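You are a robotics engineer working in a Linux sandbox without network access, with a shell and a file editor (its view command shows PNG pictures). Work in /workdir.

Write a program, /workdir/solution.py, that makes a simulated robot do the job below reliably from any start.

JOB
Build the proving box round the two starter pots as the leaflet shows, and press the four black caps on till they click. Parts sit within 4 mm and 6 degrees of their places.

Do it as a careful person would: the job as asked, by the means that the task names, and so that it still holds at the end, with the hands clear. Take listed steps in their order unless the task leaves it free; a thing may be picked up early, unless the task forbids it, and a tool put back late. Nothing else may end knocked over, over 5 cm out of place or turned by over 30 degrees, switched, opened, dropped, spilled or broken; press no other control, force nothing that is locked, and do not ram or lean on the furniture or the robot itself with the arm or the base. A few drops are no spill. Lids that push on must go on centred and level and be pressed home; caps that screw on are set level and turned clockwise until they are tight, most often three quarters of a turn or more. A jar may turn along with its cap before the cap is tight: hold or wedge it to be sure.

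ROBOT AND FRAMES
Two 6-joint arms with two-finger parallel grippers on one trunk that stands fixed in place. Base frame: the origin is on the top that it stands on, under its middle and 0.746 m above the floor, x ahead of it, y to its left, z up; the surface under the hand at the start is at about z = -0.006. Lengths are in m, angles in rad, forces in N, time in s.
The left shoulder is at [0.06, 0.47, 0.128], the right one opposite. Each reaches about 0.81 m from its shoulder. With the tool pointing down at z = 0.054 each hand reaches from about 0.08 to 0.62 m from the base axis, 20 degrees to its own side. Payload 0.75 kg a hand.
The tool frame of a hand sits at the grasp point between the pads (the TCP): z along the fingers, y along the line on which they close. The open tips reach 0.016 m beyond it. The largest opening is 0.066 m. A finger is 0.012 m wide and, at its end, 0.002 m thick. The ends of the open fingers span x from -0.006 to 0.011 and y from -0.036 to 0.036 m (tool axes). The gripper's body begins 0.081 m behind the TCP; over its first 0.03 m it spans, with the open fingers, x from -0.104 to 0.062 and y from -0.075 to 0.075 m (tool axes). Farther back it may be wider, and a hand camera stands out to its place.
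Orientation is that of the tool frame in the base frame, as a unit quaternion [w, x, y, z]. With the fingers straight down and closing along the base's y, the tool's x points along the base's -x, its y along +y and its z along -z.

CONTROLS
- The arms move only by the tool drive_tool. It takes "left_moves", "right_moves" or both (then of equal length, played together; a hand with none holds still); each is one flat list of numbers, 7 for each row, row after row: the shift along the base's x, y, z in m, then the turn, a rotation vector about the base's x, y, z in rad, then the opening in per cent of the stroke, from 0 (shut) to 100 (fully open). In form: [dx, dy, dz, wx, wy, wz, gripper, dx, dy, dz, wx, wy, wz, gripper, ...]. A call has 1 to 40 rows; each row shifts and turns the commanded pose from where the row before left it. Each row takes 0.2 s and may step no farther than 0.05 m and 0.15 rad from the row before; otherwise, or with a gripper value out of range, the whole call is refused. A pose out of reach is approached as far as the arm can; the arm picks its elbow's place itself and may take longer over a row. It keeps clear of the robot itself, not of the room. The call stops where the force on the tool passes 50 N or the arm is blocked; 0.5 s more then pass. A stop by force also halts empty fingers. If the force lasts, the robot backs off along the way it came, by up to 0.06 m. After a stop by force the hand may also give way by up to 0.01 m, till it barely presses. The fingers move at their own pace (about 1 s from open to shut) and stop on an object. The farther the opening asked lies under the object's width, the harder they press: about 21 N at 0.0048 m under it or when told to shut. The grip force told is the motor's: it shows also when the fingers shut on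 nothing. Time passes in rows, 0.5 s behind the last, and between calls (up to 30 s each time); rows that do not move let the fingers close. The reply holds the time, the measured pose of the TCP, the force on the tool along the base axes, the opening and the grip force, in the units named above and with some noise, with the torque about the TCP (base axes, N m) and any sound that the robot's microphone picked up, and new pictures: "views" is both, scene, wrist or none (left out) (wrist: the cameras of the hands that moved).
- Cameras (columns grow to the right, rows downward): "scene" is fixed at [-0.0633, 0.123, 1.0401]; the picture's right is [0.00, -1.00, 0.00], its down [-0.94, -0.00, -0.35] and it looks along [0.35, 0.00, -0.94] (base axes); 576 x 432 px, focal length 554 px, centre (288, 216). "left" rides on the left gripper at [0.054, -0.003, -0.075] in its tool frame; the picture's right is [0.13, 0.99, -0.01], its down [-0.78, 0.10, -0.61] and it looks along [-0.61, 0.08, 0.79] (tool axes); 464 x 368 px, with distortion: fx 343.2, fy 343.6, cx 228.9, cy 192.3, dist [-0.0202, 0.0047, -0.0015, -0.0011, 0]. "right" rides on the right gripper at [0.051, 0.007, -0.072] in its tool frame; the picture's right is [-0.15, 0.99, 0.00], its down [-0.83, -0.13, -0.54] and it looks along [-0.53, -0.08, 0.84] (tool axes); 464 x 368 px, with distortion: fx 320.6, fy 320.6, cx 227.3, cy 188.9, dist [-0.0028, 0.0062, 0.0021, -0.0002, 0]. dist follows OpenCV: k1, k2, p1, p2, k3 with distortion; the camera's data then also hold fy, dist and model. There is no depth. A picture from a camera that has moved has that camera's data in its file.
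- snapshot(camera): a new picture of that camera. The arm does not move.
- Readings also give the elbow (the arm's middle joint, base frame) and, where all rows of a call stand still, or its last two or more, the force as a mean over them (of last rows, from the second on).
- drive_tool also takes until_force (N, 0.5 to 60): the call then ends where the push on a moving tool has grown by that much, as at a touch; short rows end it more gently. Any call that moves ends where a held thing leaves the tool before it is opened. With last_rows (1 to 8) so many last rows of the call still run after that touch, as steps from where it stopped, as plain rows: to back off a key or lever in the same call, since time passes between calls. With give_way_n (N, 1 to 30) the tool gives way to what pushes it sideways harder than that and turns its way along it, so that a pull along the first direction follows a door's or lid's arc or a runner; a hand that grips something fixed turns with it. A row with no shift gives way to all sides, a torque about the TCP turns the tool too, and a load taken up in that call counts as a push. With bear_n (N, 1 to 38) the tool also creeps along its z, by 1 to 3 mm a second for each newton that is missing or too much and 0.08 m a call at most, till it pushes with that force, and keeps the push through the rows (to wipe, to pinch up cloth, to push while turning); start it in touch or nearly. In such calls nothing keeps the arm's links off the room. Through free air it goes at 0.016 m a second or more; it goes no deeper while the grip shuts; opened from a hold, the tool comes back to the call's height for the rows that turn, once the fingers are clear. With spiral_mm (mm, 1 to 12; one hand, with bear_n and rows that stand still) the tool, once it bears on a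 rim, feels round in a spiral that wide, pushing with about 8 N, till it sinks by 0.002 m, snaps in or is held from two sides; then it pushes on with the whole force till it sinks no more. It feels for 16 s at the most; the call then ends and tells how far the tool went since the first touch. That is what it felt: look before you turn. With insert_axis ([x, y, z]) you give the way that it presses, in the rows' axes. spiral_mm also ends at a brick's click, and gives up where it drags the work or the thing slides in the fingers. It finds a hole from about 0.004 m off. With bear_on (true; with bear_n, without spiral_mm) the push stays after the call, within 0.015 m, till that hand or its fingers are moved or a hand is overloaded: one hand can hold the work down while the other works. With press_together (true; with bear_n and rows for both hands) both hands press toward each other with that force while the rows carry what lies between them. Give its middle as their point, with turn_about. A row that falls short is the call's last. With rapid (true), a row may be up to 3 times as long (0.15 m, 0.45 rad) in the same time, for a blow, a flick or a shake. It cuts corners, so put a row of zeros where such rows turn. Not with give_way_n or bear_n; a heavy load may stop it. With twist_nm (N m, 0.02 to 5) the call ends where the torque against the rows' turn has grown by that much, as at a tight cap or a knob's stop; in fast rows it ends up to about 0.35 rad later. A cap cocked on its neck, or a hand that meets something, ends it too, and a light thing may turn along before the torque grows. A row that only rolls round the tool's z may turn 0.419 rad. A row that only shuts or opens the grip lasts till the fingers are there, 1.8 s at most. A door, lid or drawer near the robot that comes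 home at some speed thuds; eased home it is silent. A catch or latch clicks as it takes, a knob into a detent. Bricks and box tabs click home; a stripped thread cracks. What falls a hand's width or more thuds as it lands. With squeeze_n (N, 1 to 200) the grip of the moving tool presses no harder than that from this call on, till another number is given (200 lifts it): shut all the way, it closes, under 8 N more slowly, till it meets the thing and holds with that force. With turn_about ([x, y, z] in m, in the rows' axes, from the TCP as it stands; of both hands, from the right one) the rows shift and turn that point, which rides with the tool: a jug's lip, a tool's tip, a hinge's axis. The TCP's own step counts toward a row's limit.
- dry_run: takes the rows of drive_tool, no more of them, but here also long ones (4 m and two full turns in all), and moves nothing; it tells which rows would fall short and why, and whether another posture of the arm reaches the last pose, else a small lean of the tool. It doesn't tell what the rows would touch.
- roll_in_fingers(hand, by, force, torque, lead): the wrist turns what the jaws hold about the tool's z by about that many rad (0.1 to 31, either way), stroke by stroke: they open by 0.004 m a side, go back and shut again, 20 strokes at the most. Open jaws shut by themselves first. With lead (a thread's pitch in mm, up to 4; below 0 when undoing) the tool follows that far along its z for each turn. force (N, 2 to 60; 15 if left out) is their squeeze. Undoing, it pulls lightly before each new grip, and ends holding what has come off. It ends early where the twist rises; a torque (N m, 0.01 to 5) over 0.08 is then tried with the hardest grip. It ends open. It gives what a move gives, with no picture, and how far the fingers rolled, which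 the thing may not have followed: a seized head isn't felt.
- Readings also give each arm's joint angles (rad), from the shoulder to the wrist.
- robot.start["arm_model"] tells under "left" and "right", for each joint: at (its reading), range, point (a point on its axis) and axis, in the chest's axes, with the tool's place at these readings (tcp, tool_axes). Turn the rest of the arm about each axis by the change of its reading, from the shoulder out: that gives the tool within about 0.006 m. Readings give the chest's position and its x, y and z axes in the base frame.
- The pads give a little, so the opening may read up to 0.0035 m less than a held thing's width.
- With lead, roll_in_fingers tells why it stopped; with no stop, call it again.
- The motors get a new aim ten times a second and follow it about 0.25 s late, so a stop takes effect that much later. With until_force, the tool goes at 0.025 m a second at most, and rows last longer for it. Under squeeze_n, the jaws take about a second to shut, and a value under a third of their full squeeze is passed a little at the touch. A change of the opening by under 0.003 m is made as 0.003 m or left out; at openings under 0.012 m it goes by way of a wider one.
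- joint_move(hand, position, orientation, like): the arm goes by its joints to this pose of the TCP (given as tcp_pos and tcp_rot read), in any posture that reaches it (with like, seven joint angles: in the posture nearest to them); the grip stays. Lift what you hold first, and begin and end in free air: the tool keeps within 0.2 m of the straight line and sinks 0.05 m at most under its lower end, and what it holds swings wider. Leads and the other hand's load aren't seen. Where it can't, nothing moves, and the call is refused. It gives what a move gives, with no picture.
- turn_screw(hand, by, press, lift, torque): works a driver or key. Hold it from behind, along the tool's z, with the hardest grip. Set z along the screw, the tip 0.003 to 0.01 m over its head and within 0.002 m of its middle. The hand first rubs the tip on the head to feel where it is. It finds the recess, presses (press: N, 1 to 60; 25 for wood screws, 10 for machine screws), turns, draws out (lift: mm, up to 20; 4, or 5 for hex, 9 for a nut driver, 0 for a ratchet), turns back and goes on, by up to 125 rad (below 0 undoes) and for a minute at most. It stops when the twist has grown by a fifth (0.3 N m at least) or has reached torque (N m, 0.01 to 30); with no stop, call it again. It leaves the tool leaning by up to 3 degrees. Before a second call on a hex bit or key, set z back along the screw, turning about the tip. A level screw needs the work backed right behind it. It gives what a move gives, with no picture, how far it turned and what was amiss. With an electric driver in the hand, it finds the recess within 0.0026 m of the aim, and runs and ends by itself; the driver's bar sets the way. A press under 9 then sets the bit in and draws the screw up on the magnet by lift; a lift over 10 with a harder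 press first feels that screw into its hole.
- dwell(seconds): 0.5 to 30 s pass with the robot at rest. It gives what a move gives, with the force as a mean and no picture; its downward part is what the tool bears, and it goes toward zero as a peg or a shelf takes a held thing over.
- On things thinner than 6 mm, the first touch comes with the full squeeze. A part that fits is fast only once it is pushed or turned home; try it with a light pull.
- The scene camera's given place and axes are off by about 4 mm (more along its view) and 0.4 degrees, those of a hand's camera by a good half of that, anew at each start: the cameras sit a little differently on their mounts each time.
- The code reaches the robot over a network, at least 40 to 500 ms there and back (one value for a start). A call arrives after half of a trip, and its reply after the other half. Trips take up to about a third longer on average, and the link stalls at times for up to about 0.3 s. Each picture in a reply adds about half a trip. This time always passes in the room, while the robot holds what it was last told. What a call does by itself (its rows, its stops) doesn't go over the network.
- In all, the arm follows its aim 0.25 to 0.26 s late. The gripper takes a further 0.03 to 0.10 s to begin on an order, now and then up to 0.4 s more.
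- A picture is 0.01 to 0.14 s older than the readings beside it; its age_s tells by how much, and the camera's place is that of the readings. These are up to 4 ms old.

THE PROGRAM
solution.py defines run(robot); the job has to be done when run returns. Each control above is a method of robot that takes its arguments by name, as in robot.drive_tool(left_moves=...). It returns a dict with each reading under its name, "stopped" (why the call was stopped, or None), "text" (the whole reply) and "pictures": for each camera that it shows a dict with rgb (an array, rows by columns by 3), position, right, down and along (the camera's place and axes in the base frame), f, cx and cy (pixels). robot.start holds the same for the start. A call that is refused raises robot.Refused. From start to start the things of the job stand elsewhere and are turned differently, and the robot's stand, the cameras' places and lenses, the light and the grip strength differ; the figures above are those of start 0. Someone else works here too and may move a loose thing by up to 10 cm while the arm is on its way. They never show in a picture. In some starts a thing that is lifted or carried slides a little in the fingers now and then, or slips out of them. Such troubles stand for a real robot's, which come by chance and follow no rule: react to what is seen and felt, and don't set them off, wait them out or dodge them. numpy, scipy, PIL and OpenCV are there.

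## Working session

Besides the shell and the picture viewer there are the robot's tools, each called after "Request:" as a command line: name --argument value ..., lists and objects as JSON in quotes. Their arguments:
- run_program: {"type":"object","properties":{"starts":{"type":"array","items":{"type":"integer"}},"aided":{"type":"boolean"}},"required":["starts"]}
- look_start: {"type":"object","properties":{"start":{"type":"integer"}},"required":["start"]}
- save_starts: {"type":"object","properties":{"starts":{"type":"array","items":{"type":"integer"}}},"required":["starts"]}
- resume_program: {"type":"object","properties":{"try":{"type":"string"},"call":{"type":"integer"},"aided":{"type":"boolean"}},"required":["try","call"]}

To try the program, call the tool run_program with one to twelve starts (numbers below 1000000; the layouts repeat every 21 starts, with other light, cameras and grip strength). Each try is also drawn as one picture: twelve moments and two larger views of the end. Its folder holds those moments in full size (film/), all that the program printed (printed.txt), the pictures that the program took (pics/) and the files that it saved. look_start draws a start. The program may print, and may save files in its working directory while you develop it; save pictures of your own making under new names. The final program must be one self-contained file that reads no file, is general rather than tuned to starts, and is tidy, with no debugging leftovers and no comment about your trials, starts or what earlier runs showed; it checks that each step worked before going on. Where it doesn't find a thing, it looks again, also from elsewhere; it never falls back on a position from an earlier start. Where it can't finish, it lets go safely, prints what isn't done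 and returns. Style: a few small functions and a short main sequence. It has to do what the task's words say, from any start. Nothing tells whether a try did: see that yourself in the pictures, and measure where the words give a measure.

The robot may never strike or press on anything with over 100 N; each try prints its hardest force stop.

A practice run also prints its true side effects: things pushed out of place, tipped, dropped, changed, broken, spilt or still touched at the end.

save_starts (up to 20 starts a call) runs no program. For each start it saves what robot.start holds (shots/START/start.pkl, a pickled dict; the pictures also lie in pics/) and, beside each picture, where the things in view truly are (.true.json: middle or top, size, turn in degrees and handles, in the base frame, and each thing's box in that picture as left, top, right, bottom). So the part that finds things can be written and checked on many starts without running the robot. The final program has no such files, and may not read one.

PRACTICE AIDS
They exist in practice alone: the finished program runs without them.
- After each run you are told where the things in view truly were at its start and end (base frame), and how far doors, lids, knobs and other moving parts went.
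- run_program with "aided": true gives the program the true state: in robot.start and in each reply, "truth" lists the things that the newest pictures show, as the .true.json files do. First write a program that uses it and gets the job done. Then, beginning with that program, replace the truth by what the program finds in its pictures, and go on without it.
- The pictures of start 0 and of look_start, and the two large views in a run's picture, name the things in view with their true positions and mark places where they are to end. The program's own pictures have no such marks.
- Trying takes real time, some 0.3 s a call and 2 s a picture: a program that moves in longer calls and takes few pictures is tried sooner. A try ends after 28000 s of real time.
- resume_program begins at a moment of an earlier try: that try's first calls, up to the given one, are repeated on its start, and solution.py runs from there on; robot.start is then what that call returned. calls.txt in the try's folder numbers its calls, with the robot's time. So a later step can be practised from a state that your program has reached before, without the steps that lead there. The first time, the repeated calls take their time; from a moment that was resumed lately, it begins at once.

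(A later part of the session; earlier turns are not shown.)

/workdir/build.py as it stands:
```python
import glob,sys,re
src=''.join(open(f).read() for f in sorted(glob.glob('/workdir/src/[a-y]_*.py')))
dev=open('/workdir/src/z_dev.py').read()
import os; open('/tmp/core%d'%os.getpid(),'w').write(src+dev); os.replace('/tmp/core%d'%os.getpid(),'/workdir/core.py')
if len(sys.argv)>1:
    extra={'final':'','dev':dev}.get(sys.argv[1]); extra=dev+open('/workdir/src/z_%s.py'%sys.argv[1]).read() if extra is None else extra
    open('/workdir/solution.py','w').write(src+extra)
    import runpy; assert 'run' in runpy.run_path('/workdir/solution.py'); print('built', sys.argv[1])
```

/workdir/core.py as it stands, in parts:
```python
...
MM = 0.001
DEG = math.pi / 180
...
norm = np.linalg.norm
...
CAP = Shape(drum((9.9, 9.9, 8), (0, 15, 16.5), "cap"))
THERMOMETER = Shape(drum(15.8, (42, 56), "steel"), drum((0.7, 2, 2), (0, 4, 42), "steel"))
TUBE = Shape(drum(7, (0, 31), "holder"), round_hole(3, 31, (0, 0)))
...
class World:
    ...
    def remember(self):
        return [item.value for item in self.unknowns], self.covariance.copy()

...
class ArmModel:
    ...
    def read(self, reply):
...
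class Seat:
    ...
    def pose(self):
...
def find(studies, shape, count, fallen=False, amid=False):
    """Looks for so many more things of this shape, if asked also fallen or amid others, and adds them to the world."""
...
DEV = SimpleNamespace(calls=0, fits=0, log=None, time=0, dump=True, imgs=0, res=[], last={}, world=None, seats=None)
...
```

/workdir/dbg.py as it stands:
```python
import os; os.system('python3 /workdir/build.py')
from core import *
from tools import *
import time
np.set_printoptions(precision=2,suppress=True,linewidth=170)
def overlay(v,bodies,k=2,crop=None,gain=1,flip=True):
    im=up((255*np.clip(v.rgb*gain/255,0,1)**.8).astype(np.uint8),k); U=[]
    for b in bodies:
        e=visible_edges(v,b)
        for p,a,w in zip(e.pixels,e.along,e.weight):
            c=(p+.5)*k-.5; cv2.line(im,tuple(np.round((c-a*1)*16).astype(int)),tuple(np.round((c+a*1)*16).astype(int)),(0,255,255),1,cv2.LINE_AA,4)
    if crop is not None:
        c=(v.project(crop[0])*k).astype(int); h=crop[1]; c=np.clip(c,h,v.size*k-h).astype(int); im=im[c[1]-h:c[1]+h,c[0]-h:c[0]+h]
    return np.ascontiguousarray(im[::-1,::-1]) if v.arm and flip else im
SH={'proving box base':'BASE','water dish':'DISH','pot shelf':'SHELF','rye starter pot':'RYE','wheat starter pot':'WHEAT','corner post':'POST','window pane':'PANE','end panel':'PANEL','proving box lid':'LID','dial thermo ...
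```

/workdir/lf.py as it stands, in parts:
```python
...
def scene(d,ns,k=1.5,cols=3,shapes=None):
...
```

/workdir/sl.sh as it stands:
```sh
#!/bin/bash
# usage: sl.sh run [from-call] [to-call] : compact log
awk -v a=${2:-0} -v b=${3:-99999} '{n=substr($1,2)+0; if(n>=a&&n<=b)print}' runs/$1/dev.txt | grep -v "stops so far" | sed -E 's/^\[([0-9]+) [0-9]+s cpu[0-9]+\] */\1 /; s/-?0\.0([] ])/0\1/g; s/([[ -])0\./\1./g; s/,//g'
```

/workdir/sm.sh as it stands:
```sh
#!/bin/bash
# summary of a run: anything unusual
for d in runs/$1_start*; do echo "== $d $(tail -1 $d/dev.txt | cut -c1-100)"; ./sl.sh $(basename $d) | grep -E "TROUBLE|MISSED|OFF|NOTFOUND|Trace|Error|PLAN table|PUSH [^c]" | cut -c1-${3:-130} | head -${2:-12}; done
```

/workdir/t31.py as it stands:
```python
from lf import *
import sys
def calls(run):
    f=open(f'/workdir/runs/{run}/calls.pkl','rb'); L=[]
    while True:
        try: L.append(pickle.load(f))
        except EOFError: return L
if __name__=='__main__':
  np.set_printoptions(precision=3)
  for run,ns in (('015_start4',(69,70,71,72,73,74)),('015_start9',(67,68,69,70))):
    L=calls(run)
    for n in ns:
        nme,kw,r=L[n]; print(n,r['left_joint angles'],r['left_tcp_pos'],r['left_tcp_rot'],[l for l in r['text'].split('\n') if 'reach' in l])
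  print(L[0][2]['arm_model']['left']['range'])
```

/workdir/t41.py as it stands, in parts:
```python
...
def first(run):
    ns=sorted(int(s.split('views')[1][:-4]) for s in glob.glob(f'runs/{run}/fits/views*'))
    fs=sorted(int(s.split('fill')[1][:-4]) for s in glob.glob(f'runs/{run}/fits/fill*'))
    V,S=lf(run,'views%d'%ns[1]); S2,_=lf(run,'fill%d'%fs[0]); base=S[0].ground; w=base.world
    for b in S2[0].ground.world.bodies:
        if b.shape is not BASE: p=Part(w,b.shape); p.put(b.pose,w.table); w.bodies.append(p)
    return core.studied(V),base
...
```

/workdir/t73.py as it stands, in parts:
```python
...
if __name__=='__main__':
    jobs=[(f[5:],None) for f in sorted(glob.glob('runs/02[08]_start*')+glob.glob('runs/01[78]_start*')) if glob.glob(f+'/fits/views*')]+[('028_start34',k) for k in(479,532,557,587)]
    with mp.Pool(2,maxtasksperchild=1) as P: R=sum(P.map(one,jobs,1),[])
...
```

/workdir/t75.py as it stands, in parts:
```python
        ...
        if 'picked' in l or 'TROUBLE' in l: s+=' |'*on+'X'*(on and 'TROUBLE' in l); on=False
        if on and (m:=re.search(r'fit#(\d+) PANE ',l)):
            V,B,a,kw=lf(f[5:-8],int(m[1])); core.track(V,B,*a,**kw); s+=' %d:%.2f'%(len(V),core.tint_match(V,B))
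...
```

Request:
run_program --starts '[83,62,104]'

```text
start 83: the program ran to its end; ended at 254 s after 73 calls; force stops 0; side effects: none; picture: runs/031_start83/film.png
truly, at the start (base frame, m): proving box base middle [0.372, 0.116, 0.011], turned -97.0 degrees; water dish middle [0.309, 0.481, 0.012], turned 55.0 degrees; pot shelf middle [0.404, 0.461, 0.029], turned -97.0 degrees; rye starter pot middle [0.288, 0.328, 0.035], turned -97.0 degrees; wheat starter pot middle [0.511, 0.211, 0.025], turned 155.0 degrees; corner post middle [0.305, -0.059, 0.071], turned -97.0 degrees; corner post middle [0.296, -0.127, 0.071], turned -7.0 degrees; corner post middle [0.288, -0.195, 0.071], turned -97.0 degrees; corner post middle [0.28, -0.262, 0.071], turned 77.0 degrees; window pane middle [0.426, -0.129, 0.052], turned -97.0 degrees; end panel middle [0.366, -0.086, 0.052], turned -97.0 degrees; window pane middle [0.486, -0.136, 0.052], turned -97.0 degrees; end panel middle [0.35, -0.21, 0.052], turned -97.0 degrees; proving box lid middle [0.514, 0.386, 0.021], turned 83.0 degrees; dial thermometer middle [0.415, -0.33, 0.01], turned 164.0 degrees; post cap middle [0.238, -0.051, 0.012], turned -97.0 degrees
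truly, at the end (base frame, m): proving box base middle [0.372, 0.116, 0.011], turned -97.0 degrees; water dish middle [0.309, 0.481, 0.012], turned 55.0 degrees; pot shelf middle [0.404, 0.461, 0.029], turned -97.0 degrees; rye starter pot middle [0.288, 0.328, 0.035], turned -97.0 degrees; wheat starter pot middle [0.511, 0.211, 0.025], turned 155.0 degrees; corner post middle [0.305, -0.059, 0.071], turned -97.0 degrees; corner post middle [0.296, -0.127, 0.071], turned -7.0 degrees; corner post middle [0.288, -0.195, 0.071], turned -97.0 degrees; corner post middle [0.28, -0.262, 0.071], turned 77.0 degrees; window pane middle [0.426, -0.129, 0.052], turned -97.0 degrees; end panel middle [0.366, -0.086, 0.052], turned -97.0 degrees; window pane middle [0.486, -0.136, 0.052], turned -97.0 degrees; end panel middle [0.35, -0.21, 0.052], turned -97.0 degrees; proving box lid middle [0.514, 0.386, 0.021], turned 83.0 degrees; dial thermometer middle [0.415, -0.33, 0.01], turned 164.0 degrees; post cap middle [0.238, -0.051, 0.012], turned -97.0 degrees

start 62: the program ran to its end; ended at 281 s after 72 calls; force stops 0; side effects: none; picture: runs/031_start62/film.png
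truly, at the start (base frame, m): proving box base middle [0.372, 0.116, 0.011], turned -97.0 degrees; water dish middle [0.309, 0.481, 0.012], turned 55.0 degrees; pot shelf middle [0.404, 0.461, 0.029], turned -97.0 degrees; rye starter pot middle [0.288, 0.328, 0.035], turned -97.0 degrees; wheat starter pot middle [0.513, 0.219, 0.03], turned 155.0 degrees; corner post middle [0.305, -0.059, 0.071], turned -97.0 degrees; corner post middle [0.296, -0.127, 0.071], turned -7.0 degrees; corner post middle [0.288, -0.195, 0.071], turned -97.0 degrees; corner post middle [0.28, -0.262, 0.071], turned 77.0 degrees; window pane middle [0.426, -0.129, 0.052], turned -97.0 degrees; end panel middle [0.366, -0.086, 0.052], turned -97.0 degrees; window pane middle [0.486, -0.136, 0.052], turned -97.0 degrees; end panel middle [0.35, -0.21, 0.052], turned -97.0 degrees; proving box lid middle [0.514, 0.386, 0.021], turned 83.0 degrees; dial thermometer middle [0.402, -0.308, 0.02], turned -146.0 degrees; post cap middle [0.238, -0.051, 0.012], turned -97.0 degrees
truly, at the end (base frame, m): proving box base middle [0.372, 0.116, 0.011], turned -97.0 degrees; water dish middle [0.309, 0.481, 0.012], turned 55.0 degrees; pot shelf middle [0.404, 0.461, 0.029], turned -97.0 degrees; rye starter pot middle [0.288, 0.328, 0.035], turned -97.0 degrees; wheat starter pot middle [0.513, 0.219, 0.03], turned 155.0 degrees; corner post middle [0.305, -0.059, 0.071], turned -97.0 degrees; corner post middle [0.296, -0.127, 0.071], turned -7.0 degrees; corner post middle [0.288, -0.195, 0.071], turned -97.0 degrees; corner post middle [0.28, -0.262, 0.071], turned 77.0 degrees; window pane middle [0.426, -0.129, 0.052], turned -97.0 degrees; end panel middle [0.366, -0.086, 0.052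], turned -97.0 degrees; window pane middle [0.486, -0.136, 0.052], turned -97.0 degrees; end panel middle [0.35, -0.21, 0.052], turned -97.0 degrees; proving box lid middle [0.514, 0.386, 0.021], turned 83.0 degrees; dial thermometer middle [0.402, -0.308, 0.02], turned -146.0 degrees; post cap middle [0.238, -0.051, 0.012], turned -97.0 degrees

start 104: the program ran to its end; ended at 234 s after 69 calls; force stops 0; side effects: none; picture: runs/031_start104/film.png
truly, at the start (base frame, m): proving box base middle [0.372, 0.116, 0.011], turned -97.0 degrees; water dish middle [0.309, 0.481, 0.012], turned 55.0 degrees; pot shelf middle [0.404, 0.461, 0.029], turned -97.0 degrees; rye starter pot middle [0.288, 0.328, 0.035], turned -97.0 degrees; wheat starter pot middle [0.514, 0.223, 0.03], turned 155.0 degrees; corner post middle [0.305, -0.059, 0.071], turned -97.0 degrees; corner post middle [0.296, -0.127, 0.071], turned -7.0 degrees; corner post middle [0.288, -0.195, 0.071], turned -97.0 degrees; corner post middle [0.28, -0.262, 0.071], turned 77.0 degrees; window pane middle [0.426, -0.129, 0.052], turned -97.0 degrees; end panel middle [0.366, -0.086, 0.052], turned -97.0 degrees; window pane middle [0.486, -0.136, 0.052], turned -97.0 degrees; end panel middle [0.35, -0.21, 0.052], turned -97.0 degrees; proving box lid middle [0.514, 0.386, 0.021], turned 83.0 degrees; dial thermometer middle [0.379, -0.262, 0.032], turned -89.0 degrees; post cap middle [0.238, -0.051, 0.012], turned -97.0 degrees
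truly, at the end (base frame, m): proving box base middle [0.372, 0.116, 0.011], turned -97.0 degrees; water dish middle [0.309, 0.481, 0.012], turned 55.0 degrees; pot shelf middle [0.404, 0.461, 0.029], turned -97.0 degrees; rye starter pot middle [0.288, 0.328, 0.035], turned -97.0 degrees; wheat starter pot middle [0.514, 0.223, 0.03], turned 155.0 degrees; corner post middle [0.305, -0.059, 0.071], turned -97.0 degrees; corner post middle [0.296, -0.127, 0.071], turned -7.0 degrees; corner post middle [0.288, -0.195, 0.071], turned -97.0 degrees; corner post middle [0.28, -0.262, 0.071], turned 77.0 degrees; window pane middle [0.426, -0.129, 0.052], turned -97.0 degrees; end panel middle [0.366, -0.086, 0.052], turned -97.0 degrees; window pane middle [0.486, -0.136, 0.052], turned -97.0 degrees; end panel middle [0.35, -0.21, 0.052], turned -97.0 degrees; proving box lid middle [0.514, 0.386, 0.021], turned 83.0 degrees; dial thermometer middle [0.379, -0.262, 0.032], turned -89.0 degrees; post cap middle [0.238, -0.051, 0.012], turned -97.0 degrees
```

```bash
cd /workdir && python3 build.py final; for s in 83 62 104; do ./sl.sh 031_start$s | grep -E "WHEAT|THERMO|CAP|PANE |LEAFLET|BASE|Trace" | cut -c1-170; done; cat > t78.py <<'EOF'
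from t41 import *
import multiprocessing as mp
def one(run):
    studies,base=first(run); w=base.world; s=run
    old=[b.middle for b in w.bodies if b.shape is THERMOMETER]
    for k in range(4):
        w.bodies=[b for b in w.bodies if b.shape not in(THERMOMETER,TUBE)]; m=w.remember()
        F=core.find(studies,THERMOMETER,1,k==3); s+=' | '+str(sorted(DEV.ways)[::-1][:2])
        for p in F: s+=' d%.0f t%.0f'%(norm(p.middle-old[0])/MM if old else -1,math.acos(p.pose[2,2]*.99999)/DEG)
    return s
with mp.Pool(2,maxtasksperchild=1) as P:
    for s in P.imap(one,[f[5:] for f in sorted(glob.glob('runs/031_start*')+glob.glob('runs/02[08]_start*')) if glob.glob(f+'/fits/views*')]): print(s,flush=True)
EOF
time python3 t78.py
```

```text
built final
73 FOUND LEAFLET  [64 32 31 20] [630 86.1 129.6]t3
73 FOUND WHEAT  [66 17 15 12] [509.6 213.4 51.2]t1
73 FOUND PANE  [54 44 26 15 10] [484.7 -132.7 54.9]t2 [425.5 -125.5 53.2]t3
73 FOUND CAP  [72 71 71 69 37 32 30] [237.3 -48.0 14.9]t1 [229.2 -115.7 13.7]t0 [161.6 -243.8 3.3]t1 [236.7 -203.9 13.8]t1
73 FOUND THERMOMETER  [55 31 29 12] [406.1 -311.7 21.7]t58
73 BASE [370.8 119.0 -4.7] -96.97 1.001
72 FOUND LEAFLET  [63 26 21 16] [631.0 87.9 129.2]t3
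72 FOUND WHEAT  [59 15 15 11] [510.1 216.6 55.8]t13
72 FOUND PANE  [59 56 39 27 24] [425.3 -125.0 51.9]t3 [484.4 -132.5 53.2]t2
72 FOUND CAP  [74 74 69 65 28] [236.8 -47.4 13.2]t0 [228.5 -115.2 13.0]t0 [160.9 -243.5 2.0]t1 [236.2 -203.4 12.3]t2
72 FOUND THERMOMETER  [70 28 19 18] [390.9 -286.2 18.5]t92
72 BASE [370.4 119.2 -5.5] -96.96 1.001
69 FOUND LEAFLET  [65 27 19 18] [631.3 86.4 129.3]t3
69 FOUND WHEAT  [66 15 13 12] [512.7 218.8 55.4]t15
69 FOUND PANE  [59 57 30 26] [425.3 -126.9 56.1]t3 [485.2 -133.4 56.2]t3
69 FOUND CAP  [79 77 74 72 26] [237.4 -48.2 14.7]t0 [229.2 -116.0 14.4]t0 [161.6 -244.3 3.4]t2 [236.8 -204.1 13.8]t2
69 FOUND THERMOMETER  [69 37 35 33] [378.7 -259.6 12.4]t179
69 BASE [371.5 118.9 -4.3] -96.97 1.003
020_start29 | [68, 40] d2 t180 | [68, 32] d2 t180 | [68, 39] d2 t180 | [68, 36] d2 t180
020_start31 | [62, 29] d1 t92 | [62, 31] d1 t92 | [62, 33] d1 t92 | [62, 32] d1 t92
020_start36 | [64, 31] d2 t91 | [66, 32] d2 t90 | [64, 31] d2 t91 | [66, 29] d2 t90
020_start41 | [70, 22] d2 t91 | [71, 22] d2 t91 | [71, 15] d2 t91 | [70, 21] d2 t91
020_start44 | [58, 23] d1 t92 | [58, 24] d1 t92 | [58, 25] d1 t92 | [58, 26] d2 t92
020_start48 | [76, 37] d1 t90 | [76, 34] d1 t90 | [76, 38] d1 t90 | [76, 37] d2 t90
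020_start49 | [59, 36] d1 t92 | [59, 37] d1 t92 | [60, 36] d1 t92 | [60, 26] d1 t92
020_start60 | [68, 18] d3 t179 | [69, 19] d3 t179 | [69, 19] d3 t179 | [69, 21] d3 t180
020_start61 | [71, 14] d2 t91 | [71, 13] d1 t91 | [71, 13] d1 t91 | [71, 13] d1 t91
020_start63 | [69, 30] d2 t90 | [69, 35] d4 t90 | [70, 35] d5 t90 | [70, 37] d6 t90
028_start30 | [59, 29] d1 t93 | [59, 23] d1 t92 | [59, 25] d1 t92 | [59, 25] d1 t92
028_start32 | [70, 26] d2 t179 | [69, 25] d2 t179 | [70, 27] d3 t180 | [70, 59] d3 t179
028_start33 | [63, 28] d0 t92 | [62, 27] d1 t92 | [63, 26] d1 t92 | [63, 26] d2 t92
028_start34 | [65, 36] d3 t91 | [65, 36] d2 t91 | [65, 45] d2 t91 | [64, 42] d2 t91
028_start35 | [63, 32] d1 t92 | [63, 20] d2 t92 | [63, 33] d2 t92 | [63, 36] d2 t92
028_start46 | [72, 32] d4 t91 | [73, 20] d4 t91 | [74, 33] d4 t91 | [73, 28] d4 t91
028_start58 | [61, 26] d1 t92 | [62, 25] d1 t92 | [61, 25] d1 t92 | [60, 37] d1 t92
028_start64 | [68, 27] d1 t91 | [68, 34] d1 t91 | [68, 29] d1 t91 | [68, 26] d1 t91
028_start66 | [64, 34] d4 t179 | [60, 33] d3 t179 | [59, 31] d3 t179 | [60, 32] d3 t179
028_start68 | [71, 28] d2 t90 | [71, 30] d3 t90 | [71, 27] d3 t90 | [71, 33] d4 t90
031_start104 | [70, 28] d2 t179 | [70, 36] d2 t179 | [70, 34] d3 t179 | [70, 64] d3 t179
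031_start62 | [69, 18] d1 t92 | [69, 17] d1 t92 | [70, 22] d1 t92 | [70, 29] d1 t91
031_start83 | [54, 30] d1 t59 | [54, 29] d2 t58 | [54, 30] d2 t58 | [55, 28] d2 t58
real	8m20.287s
user	15m9.847s
sys	0m2.833s
```

```bash
cd /workdir && python3 build.py dev && (python3 fake.py 11 2>&1 | tail -3 | cut -c1-100)
```

```text
built dev
The box is built and its four caps are pressed on.
11  water dish L0.77 0 | pot shelf L0.01 0 | rye pot L0.00 0 | wheat pot L0.00 0 | post 1 L0.10 15 |
```

Request:
run_program --starts '[83,62,104,146,89,92,95,103]'

```text
start 83: the program ran to its end; ended at 1911 s after 849 calls; force stops 0; side effects: none; picture: runs/032_start83/film.png
truly, at the start (base frame, m): proving box base middle [0.372, 0.116, 0.011], turned -97.0 degrees; water dish middle [0.309, 0.481, 0.012], turned 55.0 degrees; pot shelf middle [0.404, 0.461, 0.029], turned -97.0 degrees; rye starter pot middle [0.288, 0.328, 0.035], turned -97.0 degrees; wheat starter pot middle [0.511, 0.211, 0.025], turned 155.0 degrees; corner post middle [0.305, -0.059, 0.071], turned -97.0 degrees; corner post middle [0.296, -0.127, 0.071], turned -7.0 degrees; corner post middle [0.288, -0.195, 0.071], turned -97.0 degrees; corner post middle [0.28, -0.262, 0.071], turned 77.0 degrees; window pane middle [0.426, -0.129, 0.052], turned -97.0 degrees; end panel middle [0.366, -0.086, 0.052], turned -97.0 degrees; window pane middle [0.486, -0.136, 0.052], turned -97.0 degrees; end panel middle [0.35, -0.21, 0.052], turned -97.0 degrees; proving box lid middle [0.514, 0.386, 0.021], turned 83.0 degrees; dial thermometer middle [0.415, -0.33, 0.01], turned 164.0 degrees; post cap middle [0.238, -0.051, 0.012], turned -97.0 degrees
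truly, at the end (base frame, m): proving box base middle [0.372, 0.116, 0.011], turned -97.0 degrees; pot shelf middle [0.372, 0.117, 0.049], turned -97.0 degrees; corner post middle [0.433, 0.195, 0.075], turned 173.0 degrees; corner post middle [0.333, 0.208, 0.075], turned -96.0 degrees; corner post middle [0.411, 0.026, 0.075], turned 82.0 degrees; corner post middle [0.312, 0.038, 0.075], turned -7.0 degrees; window pane middle [0.422, 0.111, 0.073], turned -97.0 degrees; end panel middle [0.384, 0.201, 0.073], turned -7.0 degrees; window pane middle [0.323, 0.123, 0.073], turned -97.0 degrees; end panel middle [0.361, 0.032, 0.073], turned 173.0 degrees; proving box lid middle [0.372, 0.117, 0.139], turned -97.0 degrees; dial thermometer middle [0.402, 0.114, 0.116], turned 111.0 degrees; post cap middle [0.333, 0.208, 0.139], turned -104.0 degrees; post cap middle [0.433, 0.195, 0.139], turned -34.0 degrees; post cap middle [0.411, 0.026, 0.139], turned 59.0 degrees; post cap middle [0.312, 0.038, 0.139], turned -105.0 degrees
A step has to be repeated: it is not where it was.
A step has to be repeated: something is in the fingers' way.
The box is built and its four caps are pressed on.

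start 62: the program ran to its end; ended at 2272 s after 866 calls; force stops 0; side effects: none; picture: runs/032_start62/film.png
truly, at the start (base frame, m): proving box base middle [0.372, 0.116, 0.011], turned -97.0 degrees; water dish middle [0.309, 0.481, 0.012], turned 55.0 degrees; pot shelf middle [0.404, 0.461, 0.029], turned -97.0 degrees; rye starter pot middle [0.288, 0.328, 0.035], turned -97.0 degrees; wheat starter pot middle [0.513, 0.219, 0.03], turned 155.0 degrees; corner post middle [0.305, -0.059, 0.071], turned -97.0 degrees; corner post middle [0.296, -0.127, 0.071], turned -7.0 degrees; corner post middle [0.288, -0.195, 0.071], turned -97.0 degrees; corner post middle [0.28, -0.262, 0.071], turned 77.0 degrees; window pane middle [0.426, -0.129, 0.052], turned -97.0 degrees; end panel middle [0.366, -0.086, 0.052], turned -97.0 degrees; window pane middle [0.486, -0.136, 0.052], turned -97.0 degrees; end panel middle [0.35, -0.21, 0.052], turned -97.0 degrees; proving box lid middle [0.514, 0.386, 0.021], turned 83.0 degrees; dial thermometer middle [0.402, -0.308, 0.02], turned -146.0 degrees; post cap middle [0.238, -0.051, 0.012], turned -97.0 degrees
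truly, at the end (base frame, m): proving box base middle [0.372, 0.116, 0.011], turned -97.0 degrees; pot shelf middle [0.372, 0.117, 0.049], turned -97.0 degrees; wheat starter pot middle [0.367, 0.079, 0.079], turned 83.0 degrees; corner post middle [0.433, 0.195, 0.075], turned 173.0 degrees; corner post middle [0.333, 0.208, 0.075], turned -97.0 degrees; corner post middle [0.312, 0.038, 0.075], turned -7.0 degrees; end panel middle [0.383, 0.201, 0.073], turned -7.0 degrees; window pane middle [0.322, 0.124, 0.073], turned -97.0 degrees; end panel middle [0.361, 0.032, 0.073], turned 173.0 degrees; proving box lid middle [0.372, 0.117, 0.139], turned -97.0 degrees; dial thermometer middle [0.402, 0.113, 0.116], turned 110.0 degrees; post cap middle [0.433, 0.195, 0.139], turned -9.0 degrees; post cap middle [0.411, 0.026, 0.139], turned 84.0 degrees; post cap middle [0.312, 0.038, 0.139], turned -102.0 degrees; lid board middle [0.422, 0.397, -0.001], turned -97.0 degrees; pane board middle [0.352, -0.168, 0.016], turned -97.0 degrees
A step has to be repeated: it is not where it was.
A step has to be repeated: something is in the fingers' way.
The box is built and its four caps are pressed on.

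start 104: the program ran to its end; ended at 1985 s after 833 calls; force stops 0; side effects: none; picture: runs/032_start104/film.png
truly, at the start (base frame, m): proving box base middle [0.372, 0.116, 0.011], turned -97.0 degrees; water dish middle [0.309, 0.481, 0.012], turned 55.0 degrees; pot shelf middle [0.404, 0.461, 0.029], turned -97.0 degrees; rye starter pot middle [0.288, 0.328, 0.035], turned -97.0 degrees; wheat starter pot middle [0.514, 0.223, 0.03], turned 155.0 degrees; corner post middle [0.305, -0.059, 0.071], turned -97.0 degrees; corner post middle [0.296, -0.127, 0.071], turned -7.0 degrees; corner post middle [0.288, -0.195, 0.071], turned -97.0 degrees; corner post middle [0.28, -0.262, 0.071], turned 77.0 degrees; window pane middle [0.426, -0.129, 0.052], turned -97.0 degrees; end panel middle [0.366, -0.086, 0.052], turned -97.0 degrees; window pane middle [0.486, -0.136, 0.052], turned -97.0 degrees; end panel middle [0.35, -0.21, 0.052], turned -97.0 degrees; proving box lid middle [0.514, 0.386, 0.021], turned 83.0 degrees; dial thermometer middle [0.379, -0.262, 0.032], turned -89.0 degrees; post cap middle [0.238, -0.051, 0.012], turned -97.0 degrees
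truly, at the end (base frame, m): proving box base middle [0.372, 0.116, 0.011], turned -97.0 degrees; pot shelf middle [0.373, 0.115, 0.049], turned -97.0 degrees; corner post middle [0.433, 0.195, 0.075], turned 173.0 degrees; corner post middle [0.333, 0.207, 0.075], turned -97.0 degrees; corner post middle [0.312, 0.038, 0.075], turned -7.0 degrees; window pane middle [0.323, 0.123, 0.073], turned -97.0 degrees; end panel middle [0.383, 0.201, 0.073], turned -7.0 degrees; proving box lid middle [0.372, 0.117, 0.139], turned -97.0 degrees; dial thermometer middle [0.403, 0.113, 0.116], turned -2.0 degrees; post cap middle [0.333, 0.207, 0.139], turned -43.0 degrees; post cap middle [0.433, 0.195, 0.139], turned -7.0 degrees; post cap middle [0.411, 0.026, 0.139], turned 33.0 degrees; post cap middle [0.312, 0.038, 0.139], turned -94.0 degrees; lid board middle [0.422, 0.397, -0.001], turned -97.0 degrees; pane board middle [0.352, -0.168, 0.016], turned -97.0 degrees
A step has to be repeated: it is not where it was.
The box is built and its four caps are pressed on.

start 146: the program ran to its end; ended at 1733 s after 750 calls; force stops 0; side effects: none; picture: runs/032_start146/film.png
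truly, at the start (base frame, m): proving box base middle [0.372, 0.116, 0.011], turned -97.0 degrees; water dish middle [0.309, 0.481, 0.012], turned 55.0 degrees; pot shelf middle [0.404, 0.461, 0.029], turned -97.0 degrees; rye starter pot middle [0.288, 0.328, 0.035], turned -97.0 degrees; wheat starter pot middle [0.514, 0.223, 0.03], turned 155.0 degrees; corner post middle [0.305, -0.059, 0.071], turned -97.0 degrees; corner post middle [0.296, -0.127, 0.071], turned -7.0 degrees; corner post middle [0.288, -0.195, 0.071], turned -97.0 degrees; corner post middle [0.279, -0.262, 0.071], turned 77.0 degrees; window pane middle [0.426, -0.129, 0.052], turned -97.0 degrees; end panel middle [0.366, -0.086, 0.052], turned -97.0 degrees; window pane middle [0.486, -0.136, 0.052], turned -97.0 degrees; end panel middle [0.35, -0.211, 0.052], turned -97.0 degrees; proving box lid middle [0.514, 0.386, 0.021], turned 83.0 degrees; dial thermometer middle [0.412, -0.325, 0.01], turned 164.0 degrees; post cap middle [0.238, -0.051, 0.012], turned -97.0 degrees
truly, at the end (base frame, m): proving box base middle [0.372, 0.116, 0.011], turned -97.0 degrees; water dish middle [0.373, 0.115, 0.032], turned -97.0 degrees; pot shelf middle [0.372, 0.116, 0.049], turned -97.0 degrees; wheat starter pot middle [0.368, 0.077, 0.079], turned 83.0 degrees; corner post middle [0.433, 0.195, 0.075], turned 173.0 degrees; corner post middle [0.333, 0.207, 0.075], turned -97.0 degrees; corner post middle [0.312, 0.038, 0.075], turned -7.0 degrees; end panel middle [0.383, 0.201, 0.073], turned -7.0 degrees; window pane middle [0.323, 0.122, 0.073], turned -97.0 degrees; end panel middle [0.361, 0.032, 0.073], turned 173.0 degrees; proving box lid middle [0.372, 0.116, 0.139], turned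 -97.0 degrees; dial thermometer middle [0.402, 0.112, 0.116], turned 108.0 degrees; post cap middle [0.333, 0.207, 0.139], turned -52.0 degrees; post cap middle [0.433, 0.195, 0.139], turned -17.0 degrees; post cap middle [0.411, 0.025, 0.139], turned 145.0 degrees; post cap middle [0.312, 0.038, 0.139], turned -110.0 degrees
A step has to be repeated: something is in the fingers' way.
The box is built and its four caps are pressed on.

start 89: the program ran to its end; ended at 2108 s after 678 calls; force stops 0; side effects: none; picture: runs/032_start89/film.png
truly, at the start (base frame, m): proving box base middle [0.349, 0.179, 0.01], turned -92.0 degrees; water dish middle [0.252, 0.551, 0.011], turned 90.0 degrees; pot shelf middle [0.351, 0.524, 0.028], turned -92.0 degrees; rye starter pot middle [0.253, 0.383, 0.034], turned -92.0 degrees; wheat starter pot middle [0.346, 0.38, 0.034], turned -92.0 degrees; corner post middle [0.295, -0.071, 0.069], turned -2.0 degrees; corner post middle [0.293, -0.138, 0.069], turned -92.0 degrees; corner post middle [0.313, -0.188, 0.069], turned -172.0 degrees; window pane middle [0.423, -0.061, 0.051], turned -92.0 degrees; end panel middle [0.36, -0.024, 0.051], turned -92.0 degrees; window pane middle [0.483, -0.063, 0.051], turned -92.0 degrees; end panel middle [0.356, -0.148, 0.051], turned -92.0 degrees; proving box lid middle [0.462, 0.46, 0.02], turned -97.0 degrees; dial thermometer middle [0.416, -0.225, 0.019], turned 167.0 degrees; post cap middle [0.128, -0.159, 0.001], turned 168.0 degrees; post cap middle [0.181, -0.155, 0.001], turned -148.0 degrees
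truly, at the end (base frame, m): proving box base middle [0.349, 0.179, 0.01], turned -92.0 degrees; pot shelf middle [0.35, 0.178, 0.047], turned -92.0 degrees; corner post middle [0.401, 0.262, 0.073], turned 177.0 degrees; corner post middle [0.302, 0.265, 0.073], turned -92.0 degrees; corner post middle [0.296, 0.096, 0.073], turned -2.0 degrees; corner post middle [0.396, 0.093, 0.073], turned 88.0 degrees; window pane middle [0.3, 0.18, 0.071], turned 88.0 degrees; end panel middle [0.352, 0.263, 0.071], turned -2.0 degrees; proving box lid middle [0.349, 0.179, 0.137], turned -92.0 degrees; dial thermometer middle [0.413, -0.219, 0.019], turned 165.0 degrees; post cap middle [0.302, 0.265, 0.138], turned -50.0 degrees; post cap middle [0.401, 0.261, 0.138], turned -48.0 degrees; post cap middle [0.181, -0.155, 0.001], turned -148.0 degrees; lid board middle [0.374, 0.463, -0.002], turned -92.0 degrees; furniture polish can middle [0.145, 0.222, 0.101], turned -162.0 degrees
A step has to be repeated: something is in the fingers' way.
A step has to be repeated: something is in the fingers' way.
A step has to be repeated: something is in the fingers' way.
A step has to be repeated: something is in the fingers' way.
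A step has to be repeated: something is in the fingers' way.
A step has to be repeated: something is in the fingers' way.
A step has to be repeated: something is in the fingers' way.
A step has to be repeated: it is not where it was.
Not done: cap 1, cap 2, cap 3, cap 4, thermometer. The first of these failed because it is not where it was.

start 92: the program ran to its end; ended at 2007 s after 799 calls; force stops 0; side effects: none; picture: runs/032_start92/film.png
truly, at the start (base frame, m): proving box base middle [0.329, -0.096, 0.008], turned -77.0 degrees; water dish middle [0.072, 0.225, 0.005], turned 82.0 degrees; pot shelf middle [0.241, 0.24, 0.025], turned -77.0 degrees; rye starter pot middle [0.182, 0.071, 0.031], turned -77.0 degrees; wheat starter pot middle [0.275, 0.093, 0.031], turned -77.0 degrees; corner post middle [0.331, -0.291, 0.063], turned -77.0 degrees; corner post middle [0.345, -0.353, 0.063], turned 13.0 degrees; corner post middle [0.36, -0.414, 0.063], turned -77.0 degrees; corner post middle [0.374, -0.476, 0.063], turned -167.0 degrees; window pane middle [0.459, -0.313, 0.047], turned -77.0 degrees; end panel middle [0.393, -0.295, 0.047], turned -77.0 degrees; window pane middle [0.514, -0.301, 0.047], turned -77.0 degrees; end panel middle [0.419, -0.409, 0.047], turned -77.0 degrees; proving box lid middle [0.364, 0.214, 0.018], turned 102.0 degrees; dial thermometer middle [0.618, -0.488, 0.018], turned -4.0 degrees; post cap middle [0.27, -0.305, 0.009], turned -77.0 degrees
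truly, at the end (base frame, m): proving box base middle [0.329, -0.096, 0.008], turned -77.0 degrees; pot shelf middle [0.329, -0.096, 0.043], turned 103.0 degrees; corner post middle [0.301, -0.185, 0.067], turned 13.0 degrees; corner post middle [0.266, -0.03, 0.067], turned -77.0 degrees; corner post middle [0.357, -0.009, 0.067], turned -167.0 degrees; window pane middle [0.284, -0.107, 0.065], turned -77.0 degrees; end panel middle [0.311, -0.019, 0.065], turned -167.0 degrees; proving box lid middle [0.329, -0.096, 0.127], turned -77.0 degrees; dial thermometer middle [0.357, -0.09, 0.106], turned 53.0 degrees; post cap middle [0.392, -0.164, 0.127], turned -94.0 degrees; post cap middle [0.357, -0.009, 0.127], turned -108.0 degrees; post cap middle [0.266, -0.03, 0.127], turned 154.0 degrees; post cap middle [0.301, -0.185, 0.127], turned -179.0 degrees; pane board middle [0.407, -0.371, 0.012], turned -77.0 degrees; lid board middle [0.28, 0.185, -0.003], turned -77.0 degrees; thick bleach bottle middle [0.648, -0.619, 0.125], turned 155.0 degrees
The box is built and its four caps are pressed on.

start 95: the program ran to its end; ended at 1817 s after 740 calls; force stops 0; side effects: none; picture: runs/032_start95/film.png
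truly, at the start (base frame, m): proving box base middle [0.342, 0.145, 0.011], turned -91.0 degrees; water dish middle [0.206, 0.509, 0.012], turned -56.0 degrees; pot shelf middle [0.336, 0.492, 0.028], turned -91.0 degrees; rye starter pot middle [0.242, 0.344, 0.034], turned -91.0 degrees; wheat starter pot middle [0.334, 0.343, 0.034], turned -91.0 degrees; corner post middle [0.297, -0.041, 0.068], turned -91.0 degrees; corner post middle [0.296, -0.107, 0.068], turned -1.0 degrees; corner post middle [0.296, -0.172, 0.068], turned -91.0 degrees; corner post middle [0.295, -0.238, 0.068], turned 179.0 degrees; window pane middle [0.42, -0.095, 0.05], turned -91.0 degrees; end panel middle [0.358, -0.06, 0.05], turned -91.0 degrees; window pane middle [0.478, -0.095, 0.05], turned -91.0 degrees; end panel middle [0.357, -0.181, 0.05], turned -91.0 degrees; proving box lid middle [0.447, 0.429, 0.021], turned 89.0 degrees; dial thermometer middle [0.169, -0.266, 0.009], turned -122.0 degrees; post cap middle [0.232, -0.04, 0.012], turned -91.0 degrees
truly, at the end (base frame, m): proving box base middle [0.342, 0.145, 0.011], turned -91.0 degrees; water dish middle [0.342, 0.145, 0.031], turned 89.0 degrees; pot shelf middle [0.343, 0.144, 0.047], turned -91.0 degrees; wheat starter pot middle [0.343, 0.107, 0.076], turned -90.0 degrees; corner post middle [0.294, 0.227, 0.071], turned -91.0 degrees; corner post middle [0.391, 0.227, 0.071], turned 179.0 degrees; corner post middle [0.293, 0.063, 0.071], turned -1.0 degrees; corner post middle [0.389, 0.062, 0.071], turned 89.0 degrees; end panel middle [0.343, 0.227, 0.069], turned -1.0 degrees; window pane middle [0.294, 0.146, 0.069], turned -90.0 degrees; end panel middle [0.34, 0.063, 0.069], turned -1.0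 degrees; proving box lid middle [0.341, 0.145, 0.134], turned -91.0 degrees; dial thermometer middle [0.371, 0.144, 0.111], turned -153.0 degrees; post cap middle [0.294, 0.227, 0.134], turned -71.0 degrees; post cap middle [0.391, 0.227, 0.134], turned -87.0 degrees; post cap middle [0.389, 0.062, 0.134], turned -171.0 degrees
A step has to be repeated: it is not where it was.
The box is built and its four caps are pressed on.

start 103: the simulator could not run this start; take another
```

```bash
cd /workdir
./sm.sh 032 10 110; n=$(grep "fingers' way" runs/032_start89/dev.txt | head -1 | sed 's/^\[\([0-9]*\).*/\1/'); ./sl.sh 032_start89 | grep -E "FOUND CAP|BASE \[" | cut -c1-200; ./sl.sh 032_start89 $((n-12)) 700 | cut -c1-130 | grep -vE "BASE\*|colour" | head -70
```

```text
== runs/032_start104 [833 1984s cpu263] END []
104 MISSED [-1.8 -.4 2.1][-.7 1.6 .1]
280 MISSED [1.9 -1.9 15.2][-1.7 .7 .9]
522 MISSED [-6.4 -1.1 94.9][-1.1 2.7 0]
631 TROUBLE it is not where it was @ lose<check_on<approach<pick<move
776 PLAN table right 1.13 lean 142 [378.1 -259.2 59.6]
== runs/032_start146 [750 1733s cpu187] END []
330 MISSED [1.3 -.7 96.1][-3.2 -.3 .2]
339 MISSED [-.3 7.8 97.9][2.3 .7 1.3]
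569 TROUBLE something is in the fingers' way @ pick<move<fill<persist
590 MISSED [-.9 .2 8.0][-.1 .2 .3]
== runs/032_start62 [866 2272s cpu202] END []
177 FINAL wheat pot OFF [-1.8 -.7 -.2][0 0 .4] doubt .40
511 MISSED [.1 1.5 98.2][.1 -.6 .1]
579 TROUBLE it is not where it was @ lose<check_on<approach<pick<move
673 TROUBLE something is in the fingers' way @ pick<move<fill<persist
== runs/032_start83 [849 1911s cpu223] END []
234 MISSED [-4.4 1.0 16.1][.5 .9 -.6]
462 MISSED [-.1 -.3 94.4][-.8 .3 -.2]
473 MISSED [-.5 .1 95.0][-.1 -.5 .2]
486 MISSED [.1 .1 94.3][.3 -.2 .2]
498 MISSED [-1.6 -.3 94.1][-.3 .4 0]
526 MISSED [-1.3 1.8 97.7][.2 .5 -.4]
624 TROUBLE it is not where it was @ lose<check_on<approach<pick<move
641 TROUBLE something is in the fingers' way @ pick<move<fill<persist
== runs/032_start89 [678 2108s cpu263] END ['cap 1', 'cap 2', 'cap 3', 'cap 4', 'thermometer']
566 TROUBLE something is in the fingers' way @ pick<move<fill<persist
573 TROUBLE something is in the fingers' way @ pick<move<fill<persist
585 TROUBLE something is in the fingers' way @ pick<move<fill<persist
597 TROUBLE something is in the fingers' way @ pick<move<fill<persist
605 TROUBLE something is in the fingers' way @ pick<move<fill<persist
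616 TROUBLE something is in the fingers' way @ pick<move<fill<persist
626 TROUBLE something is in the fingers' way @ pick<move<fill<persist
638 TROUBLE it is not where it was @ lose<check_on<approach<pick<move
676 TROUBLE it is not where it was @ persist<build<run<run<<module><_run_code<_run_module_as_main
== runs/032_start92 [799 2007s cpu235] END []
133 MISSED [1.1 .4 2.2][0 -.4 0]
143 MISSED [1.0 .9 2.6][.3 -.8 .1]
745 PLAN table right 1.60 lean 142 [615.1 -494.1 38.8]
== runs/032_start95 [740 1817s cpu190] END []
134 TROUBLE it is not where it was @ lose<check_on<approach<pick<move
71 FOUND CAP  [77 74 71 69 37 29 28] [129.6 -156.4 2.3]t1 [232.4 1.7 12.3]t0 [182.8 -153.2 1.5]t1 [230.4 -65.8 11.9]t0
71 BASE [349.0 181.3 -7.0] -91.78 .992
651 FOUND CAP (False False) [77 32 31 26] [231.3 -54.8 12.0]t0
651 BASE [349.1 181.5 -6.9] -91.74 .992
557 fit#150 CAP lr ok 87/39/2+ [.5 -.6 1.2] [-.2 -.1 0]
557 FINAL cap 1 ok [.5 .5 1.6][.1 -.2 0] doubt .53
557 PLAN cap 3 right .63 lean 38 [182.7 -153.8 -9.5]
560 fit#151 CAP r ok 70/26/3+ [-.5 -.1 1.2] [0 .3 5.3]
561 settle [.1 .6 .5] -> [.1 .6 .5] 0
565 settle [4.8 4.2 7.4] -> [2.7 2.5 7.4] 3
566 TROUBLE something is in the fingers' way @ pick<move<fill<persist
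566 PLAN cap 3 right .64 lean 38 [182.2 -153.8 -8.3]
566 SLOW right .72 108 approach
570 fit#152 CAP r ok 58/26/1+ 62/26/1 [-.1 .2 .2] [.1 .1 2.4]
571 settle [.3 -1.1 -3.2] -> [.3 -1.1 -3.2] 0
572 settle [6.2 -2.2 7.4] -> [6.2 -2.2 7.4] 0
573 TROUBLE something is in the fingers' way @ pick<move<fill<persist
573 PLAN cap 3 right .68 lean 38 [182.2 -153.6 -8.1]
573 SLOW right .56 130 approach
578 fit#153 CAP r ok 80/26/1+ [.3 -.1 .3] [-.1 0 2.2]
579 settle [-2.3 1.2 -2.0] -> [-2.3 1.2 -2.0] 0
584 settle [-3.0 6.0 7.2] -> [-2.5 4.6 6.9] 4
585 TROUBLE something is in the fingers' way @ pick<move<fill<persist
585 PLAN cap 3 right .68 lean 30 [182.5 -153.7 -7.8]
585 SLOW right .72 151 approach
590 fit#154 CAP r ok 76/21/2+ [.1 .1 -.4] [-.6 .4 -1.0]
592 settle [1.9 -1.9 -4.1] -> [.8 -1.9 -2.5] 1
596 settle [3.1 4.3 7.2] -> [3.0 4.0 7.3] 3
597 TROUBLE something is in the fingers' way @ pick<move<fill<persist
597 PLAN cap 3 right .72 lean 30 [182.6 -153.6 -8.2]
597 SLOW right .69 138 approach
602 fit#155 CAP r ok 75/23/1+ [-.1 -.2 -.3] [.5 .1 .2]
603 settle [-1.1 -2.5 -5.3] -> [-1.1 -2.5 -5.3] 0
604 settle [5.0 -.8 7.7] -> [5.0 -.8 7.7] 0
605 TROUBLE something is in the fingers' way @ pick<move<fill<persist
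605 PLAN cap 3 right .81 lean 30 [182.6 -153.8 -8.5]
605 SLOW right .64 160 approach
611 fit#156 CAP r ok 78/22/1+ [-.1 .2 -.3] [-.1 .2 0]
612 settle [-1.2 -.1 -2.7] -> [-1.2 -.1 -2.7] 0
615 settle [5.4 1.5 7.6] -> [5.4 1.8 7.7] 2
616 TROUBLE something is in the fingers' way @ pick<move<fill<persist
616 PLAN cap 3 right .83 lean 38 [182.5 -153.6 -8.8]
616 SLOW right .74 134 approach
621 fit#157 CAP r ok 67/26/2+ 69/26/1 [-.4 .2 .6] [.3 0 -1.3]
622 settle [-.2 -.4 -2.3] -> [-.2 -.4 -2.3] 0
625 settle [3.8 2.1 7.5] -> [3.7 2.7 7.6] 2
626 TROUBLE something is in the fingers' way @ pick<move<fill<persist
626 PLAN cap 4 left .91 lean 23 [230.4 -66.1 1.3]
626 SLOW right .61 81 park
631 fit#158 CAP l BAD 21/25/2 27/25/2 [0 0 0] [0 0 0]
638 fit#159 CAP lll BAD 21/42/3 22/41/3 [0 0 0] [0 0 0]
638 TROUBLE it is not where it was @ lose<check_on<approach<pick<move
651 FOUND CAP (False False) [77 32 31 26] [231.3 -54.8 12.0]t0
651 BASE [349.1 181.5 -6.9] -91.74 .992
651 PLAN cap 4 left .87 lean 23 [231.2 -54.8 1.5]
654 fit#160 CAP l ok 85/25/0+ [0 -.1 -.1] [-.3 0 5.2]
655 settle [1.0 1.1 -.7] -> [1.0 1.1 -.7] 0
656 settle [.4 0 .3] -> [.4 0 .3] 0
657 picked gap 18.9 of 19.8
659 fit#161 CAP l ok 70/26/2+ [-.1 1.5 .3] [-.9 -.7 .1]
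661 watch True [147 -144 265] doubt .85
663 fit#163 CAP lr ok 81/33/1+ [-.1 .1 .2] [0 .3 .1]
663 over cap 4 early 0
666 fit#165 CAP lr ok 81/33/1+ [0 0 0] [-.2 .1 0]
666 lined doubt .55
667 settle [1.1 -.6 6.0] -> [.6 .1 5.3] 1
667 hover [-.1 .5 16.5][.2 -.1 .1]
668 dipped [0 1.2 2.2][-.7 .4 .4] F[1.6 -1.4 4.6] g18.9
670 fit#167 CAP lr ok 71/33/1+ [.2 -.1 -.2] [-.2 -.6 .1]
670 entered [0 1.4 2.0][-.1 .1 .6]
671 slid [1.1 1.0 1.9][.6 -.5 .1] F[4.4 -3.1 4.8] g18.9
676 fit#169 CAP lr ok 89/38/1+ [.4 -.4 1.4] [-.1 0 .1]
676 FINAL cap 4 ok [.4 .4 1.8][0 -.1 .1] doubt .55
676 TROUBLE it is not where it was @ persist<build<run<run<<module><_run_code<_run_module_as_main
```

View /workdir/runs/032_start89/film.png

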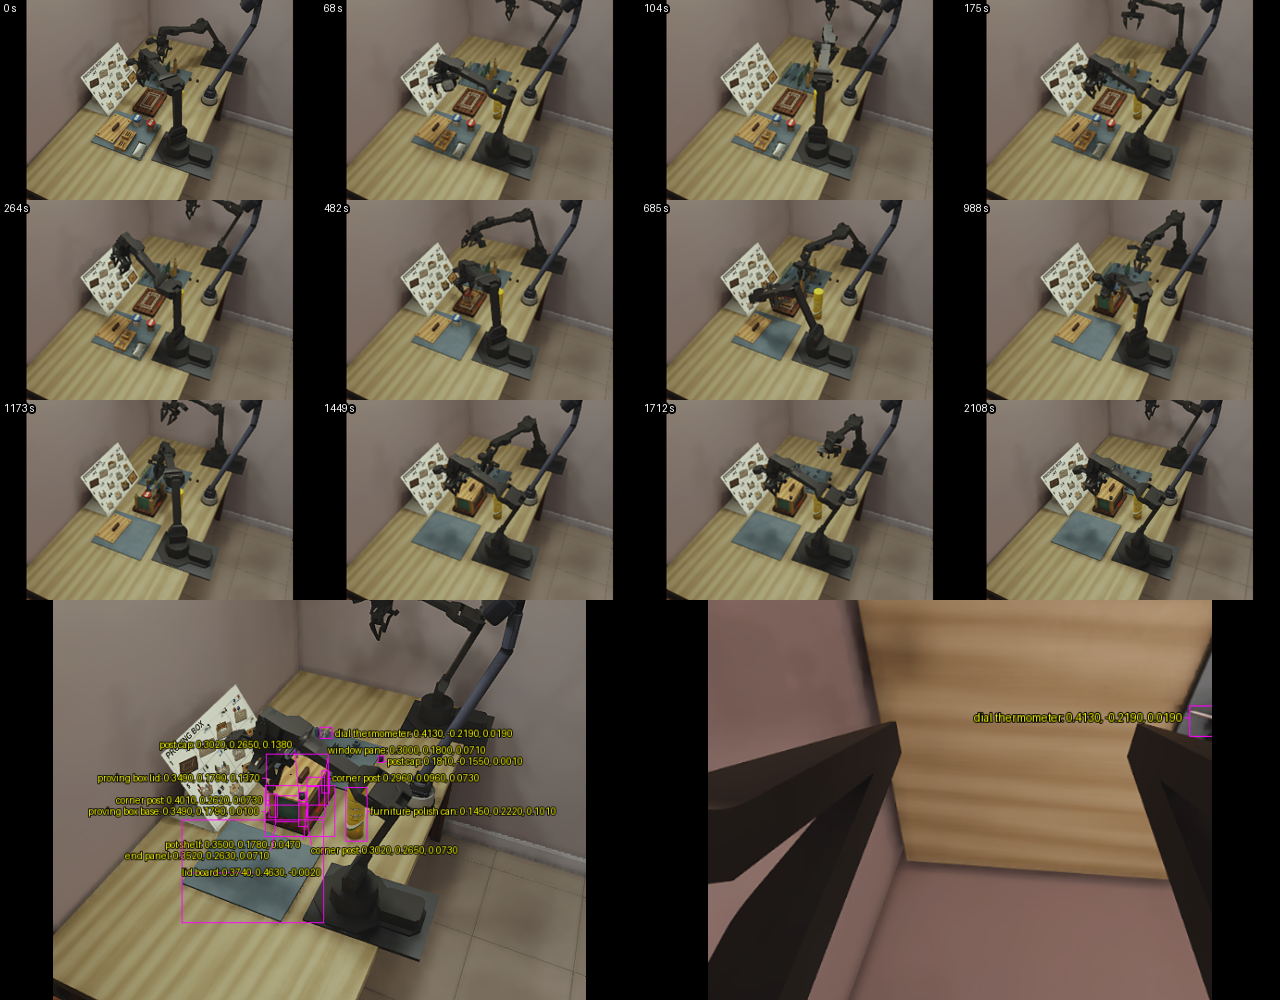

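```bash
cd /workdir && for s in 146 62 83; do n=$(grep "fingers' way" runs/032_start$s/dev.txt | head -1 | sed 's/^\[\([0-9]*\).*/\1/'); ./sl.sh 032_start$s $((n-9)) $((n+12)) | cut -c1-130 | grep -E "PLAN|settle|TROU|picked|fit#" | grep -v "BASE"; echo; done; python3 - <<'EOF'
from lf import *
import re
L=[('032_start89',k) for k in(151,153,154,156)]
for s in(146,62):
    t=open(f'runs/032_start{s}/dev.txt').read(); t=t[:t.index("fingers' way")]; L.append((f'032_start{s}',int(re.findall(r'fit#(\d+)',t)[-1])))
scene('',L,1.0,3,shapes=(CAP,))
EOF
```

```text
563 fit#154 CAP rl ok 82/40/1+ [.2 .2 1.1] [.3 -.3 -.1]
563 PLAN cap 3 right .38 lean 23 [160.9 -244.6 -8.2]
566 fit#155 CAP r ok 86/20/1+ [-.2 .1 0] [-.1 -.1 .7]
567 settle [1.1 1.2 .1] -> [1.1 1.2 .1] 0
568 settle [1.3 4.2 8.3] -> [1.3 4.2 8.3] 0
569 TROUBLE something is in the fingers' way @ pick<move<fill<persist
569 PLAN cap 3 right .38 lean 23 [160.7 -244.5 -8.2]
573 fit#156 CAP r ok 93/20/1+ [.1 -.2 .2] [0 .1 -.4]
574 settle [-1.6 -.6 -.8] -> [-1.6 -.6 -.8] 0
575 settle [-1.4 -.4 -.6] -> [-1.4 -.4 -.6] 0
576 picked gap 18.9 of 20.0
578 fit#157 CAP r ok 71/21/1+ [0 -.1 .4] [-.5 .2 -.1]

667 fit#172 CAP rl ok 83/38/1+ [.2 .4 1.7] [.1 -.1 -.1]
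667 PLAN cap 3 right .41 lean 23 [161.2 -244.0 -7.9]
670 fit#173 CAP r ok 91/20/1+ [-.2 .1 0] [.1 0 .2]
671 settle [.5 1.1 -.2] -> [.5 1.1 -.2] 0
672 settle [1.0 4.1 7.8] -> [1.0 4.1 7.8] 0
673 TROUBLE something is in the fingers' way @ pick<move<fill<persist
673 PLAN cap 3 right .49 lean 23 [161.0 -243.9 -7.9]
675 fit#174 CAP r ok 92/26/2+ [-.5 0 .7] [.2 .4 .4]
676 settle [-.7 -.2 -1.8] -> [-.7 -.2 -1.8] 0
677 settle [-.2 .3 .3] -> [-.2 .3 .3] 0
678 picked gap 19.2 of 20.0
680 fit#175 CAP r ok 77/27/2+ [.7 .4 1.6] [.5 .6 0]
685 fit#177 CAP rl ok 75/35/1+ [-.1 -.3 .2] [0 -.1 .2]

635 PLAN cap 3 right .33 lean 23 [161.3 -243.9 -8.0]
638 fit#175 CAP r ok 83/20/0+ [-.1 0 0] [-.1 0 -.1]
639 settle [-1.0 .9 -.9] -> [-1.0 .9 -.9] 0
640 settle [1.9 4.4 7.9] -> [1.9 4.4 7.9] 0
641 TROUBLE something is in the fingers' way @ pick<move<fill<persist
641 PLAN cap 3 right .34 lean 23 [161.2 -243.9 -8.0]
646 fit#176 CAP r ok 84/20/1+ [.1 0 -.1] [0 -.5 -.3]
647 settle [-.9 -.1 -1.7] -> [-.9 -.1 -1.7] 0
648 settle [-.9 -.7 -1.4] -> [-.9 -.7 -1.4] 0
649 picked gap 18.9 of 20.0
651 fit#177 CAP r ok 61/20/1+ 62/20/1 62/20/1 [0 0 .9] [.2 .1 0]
```

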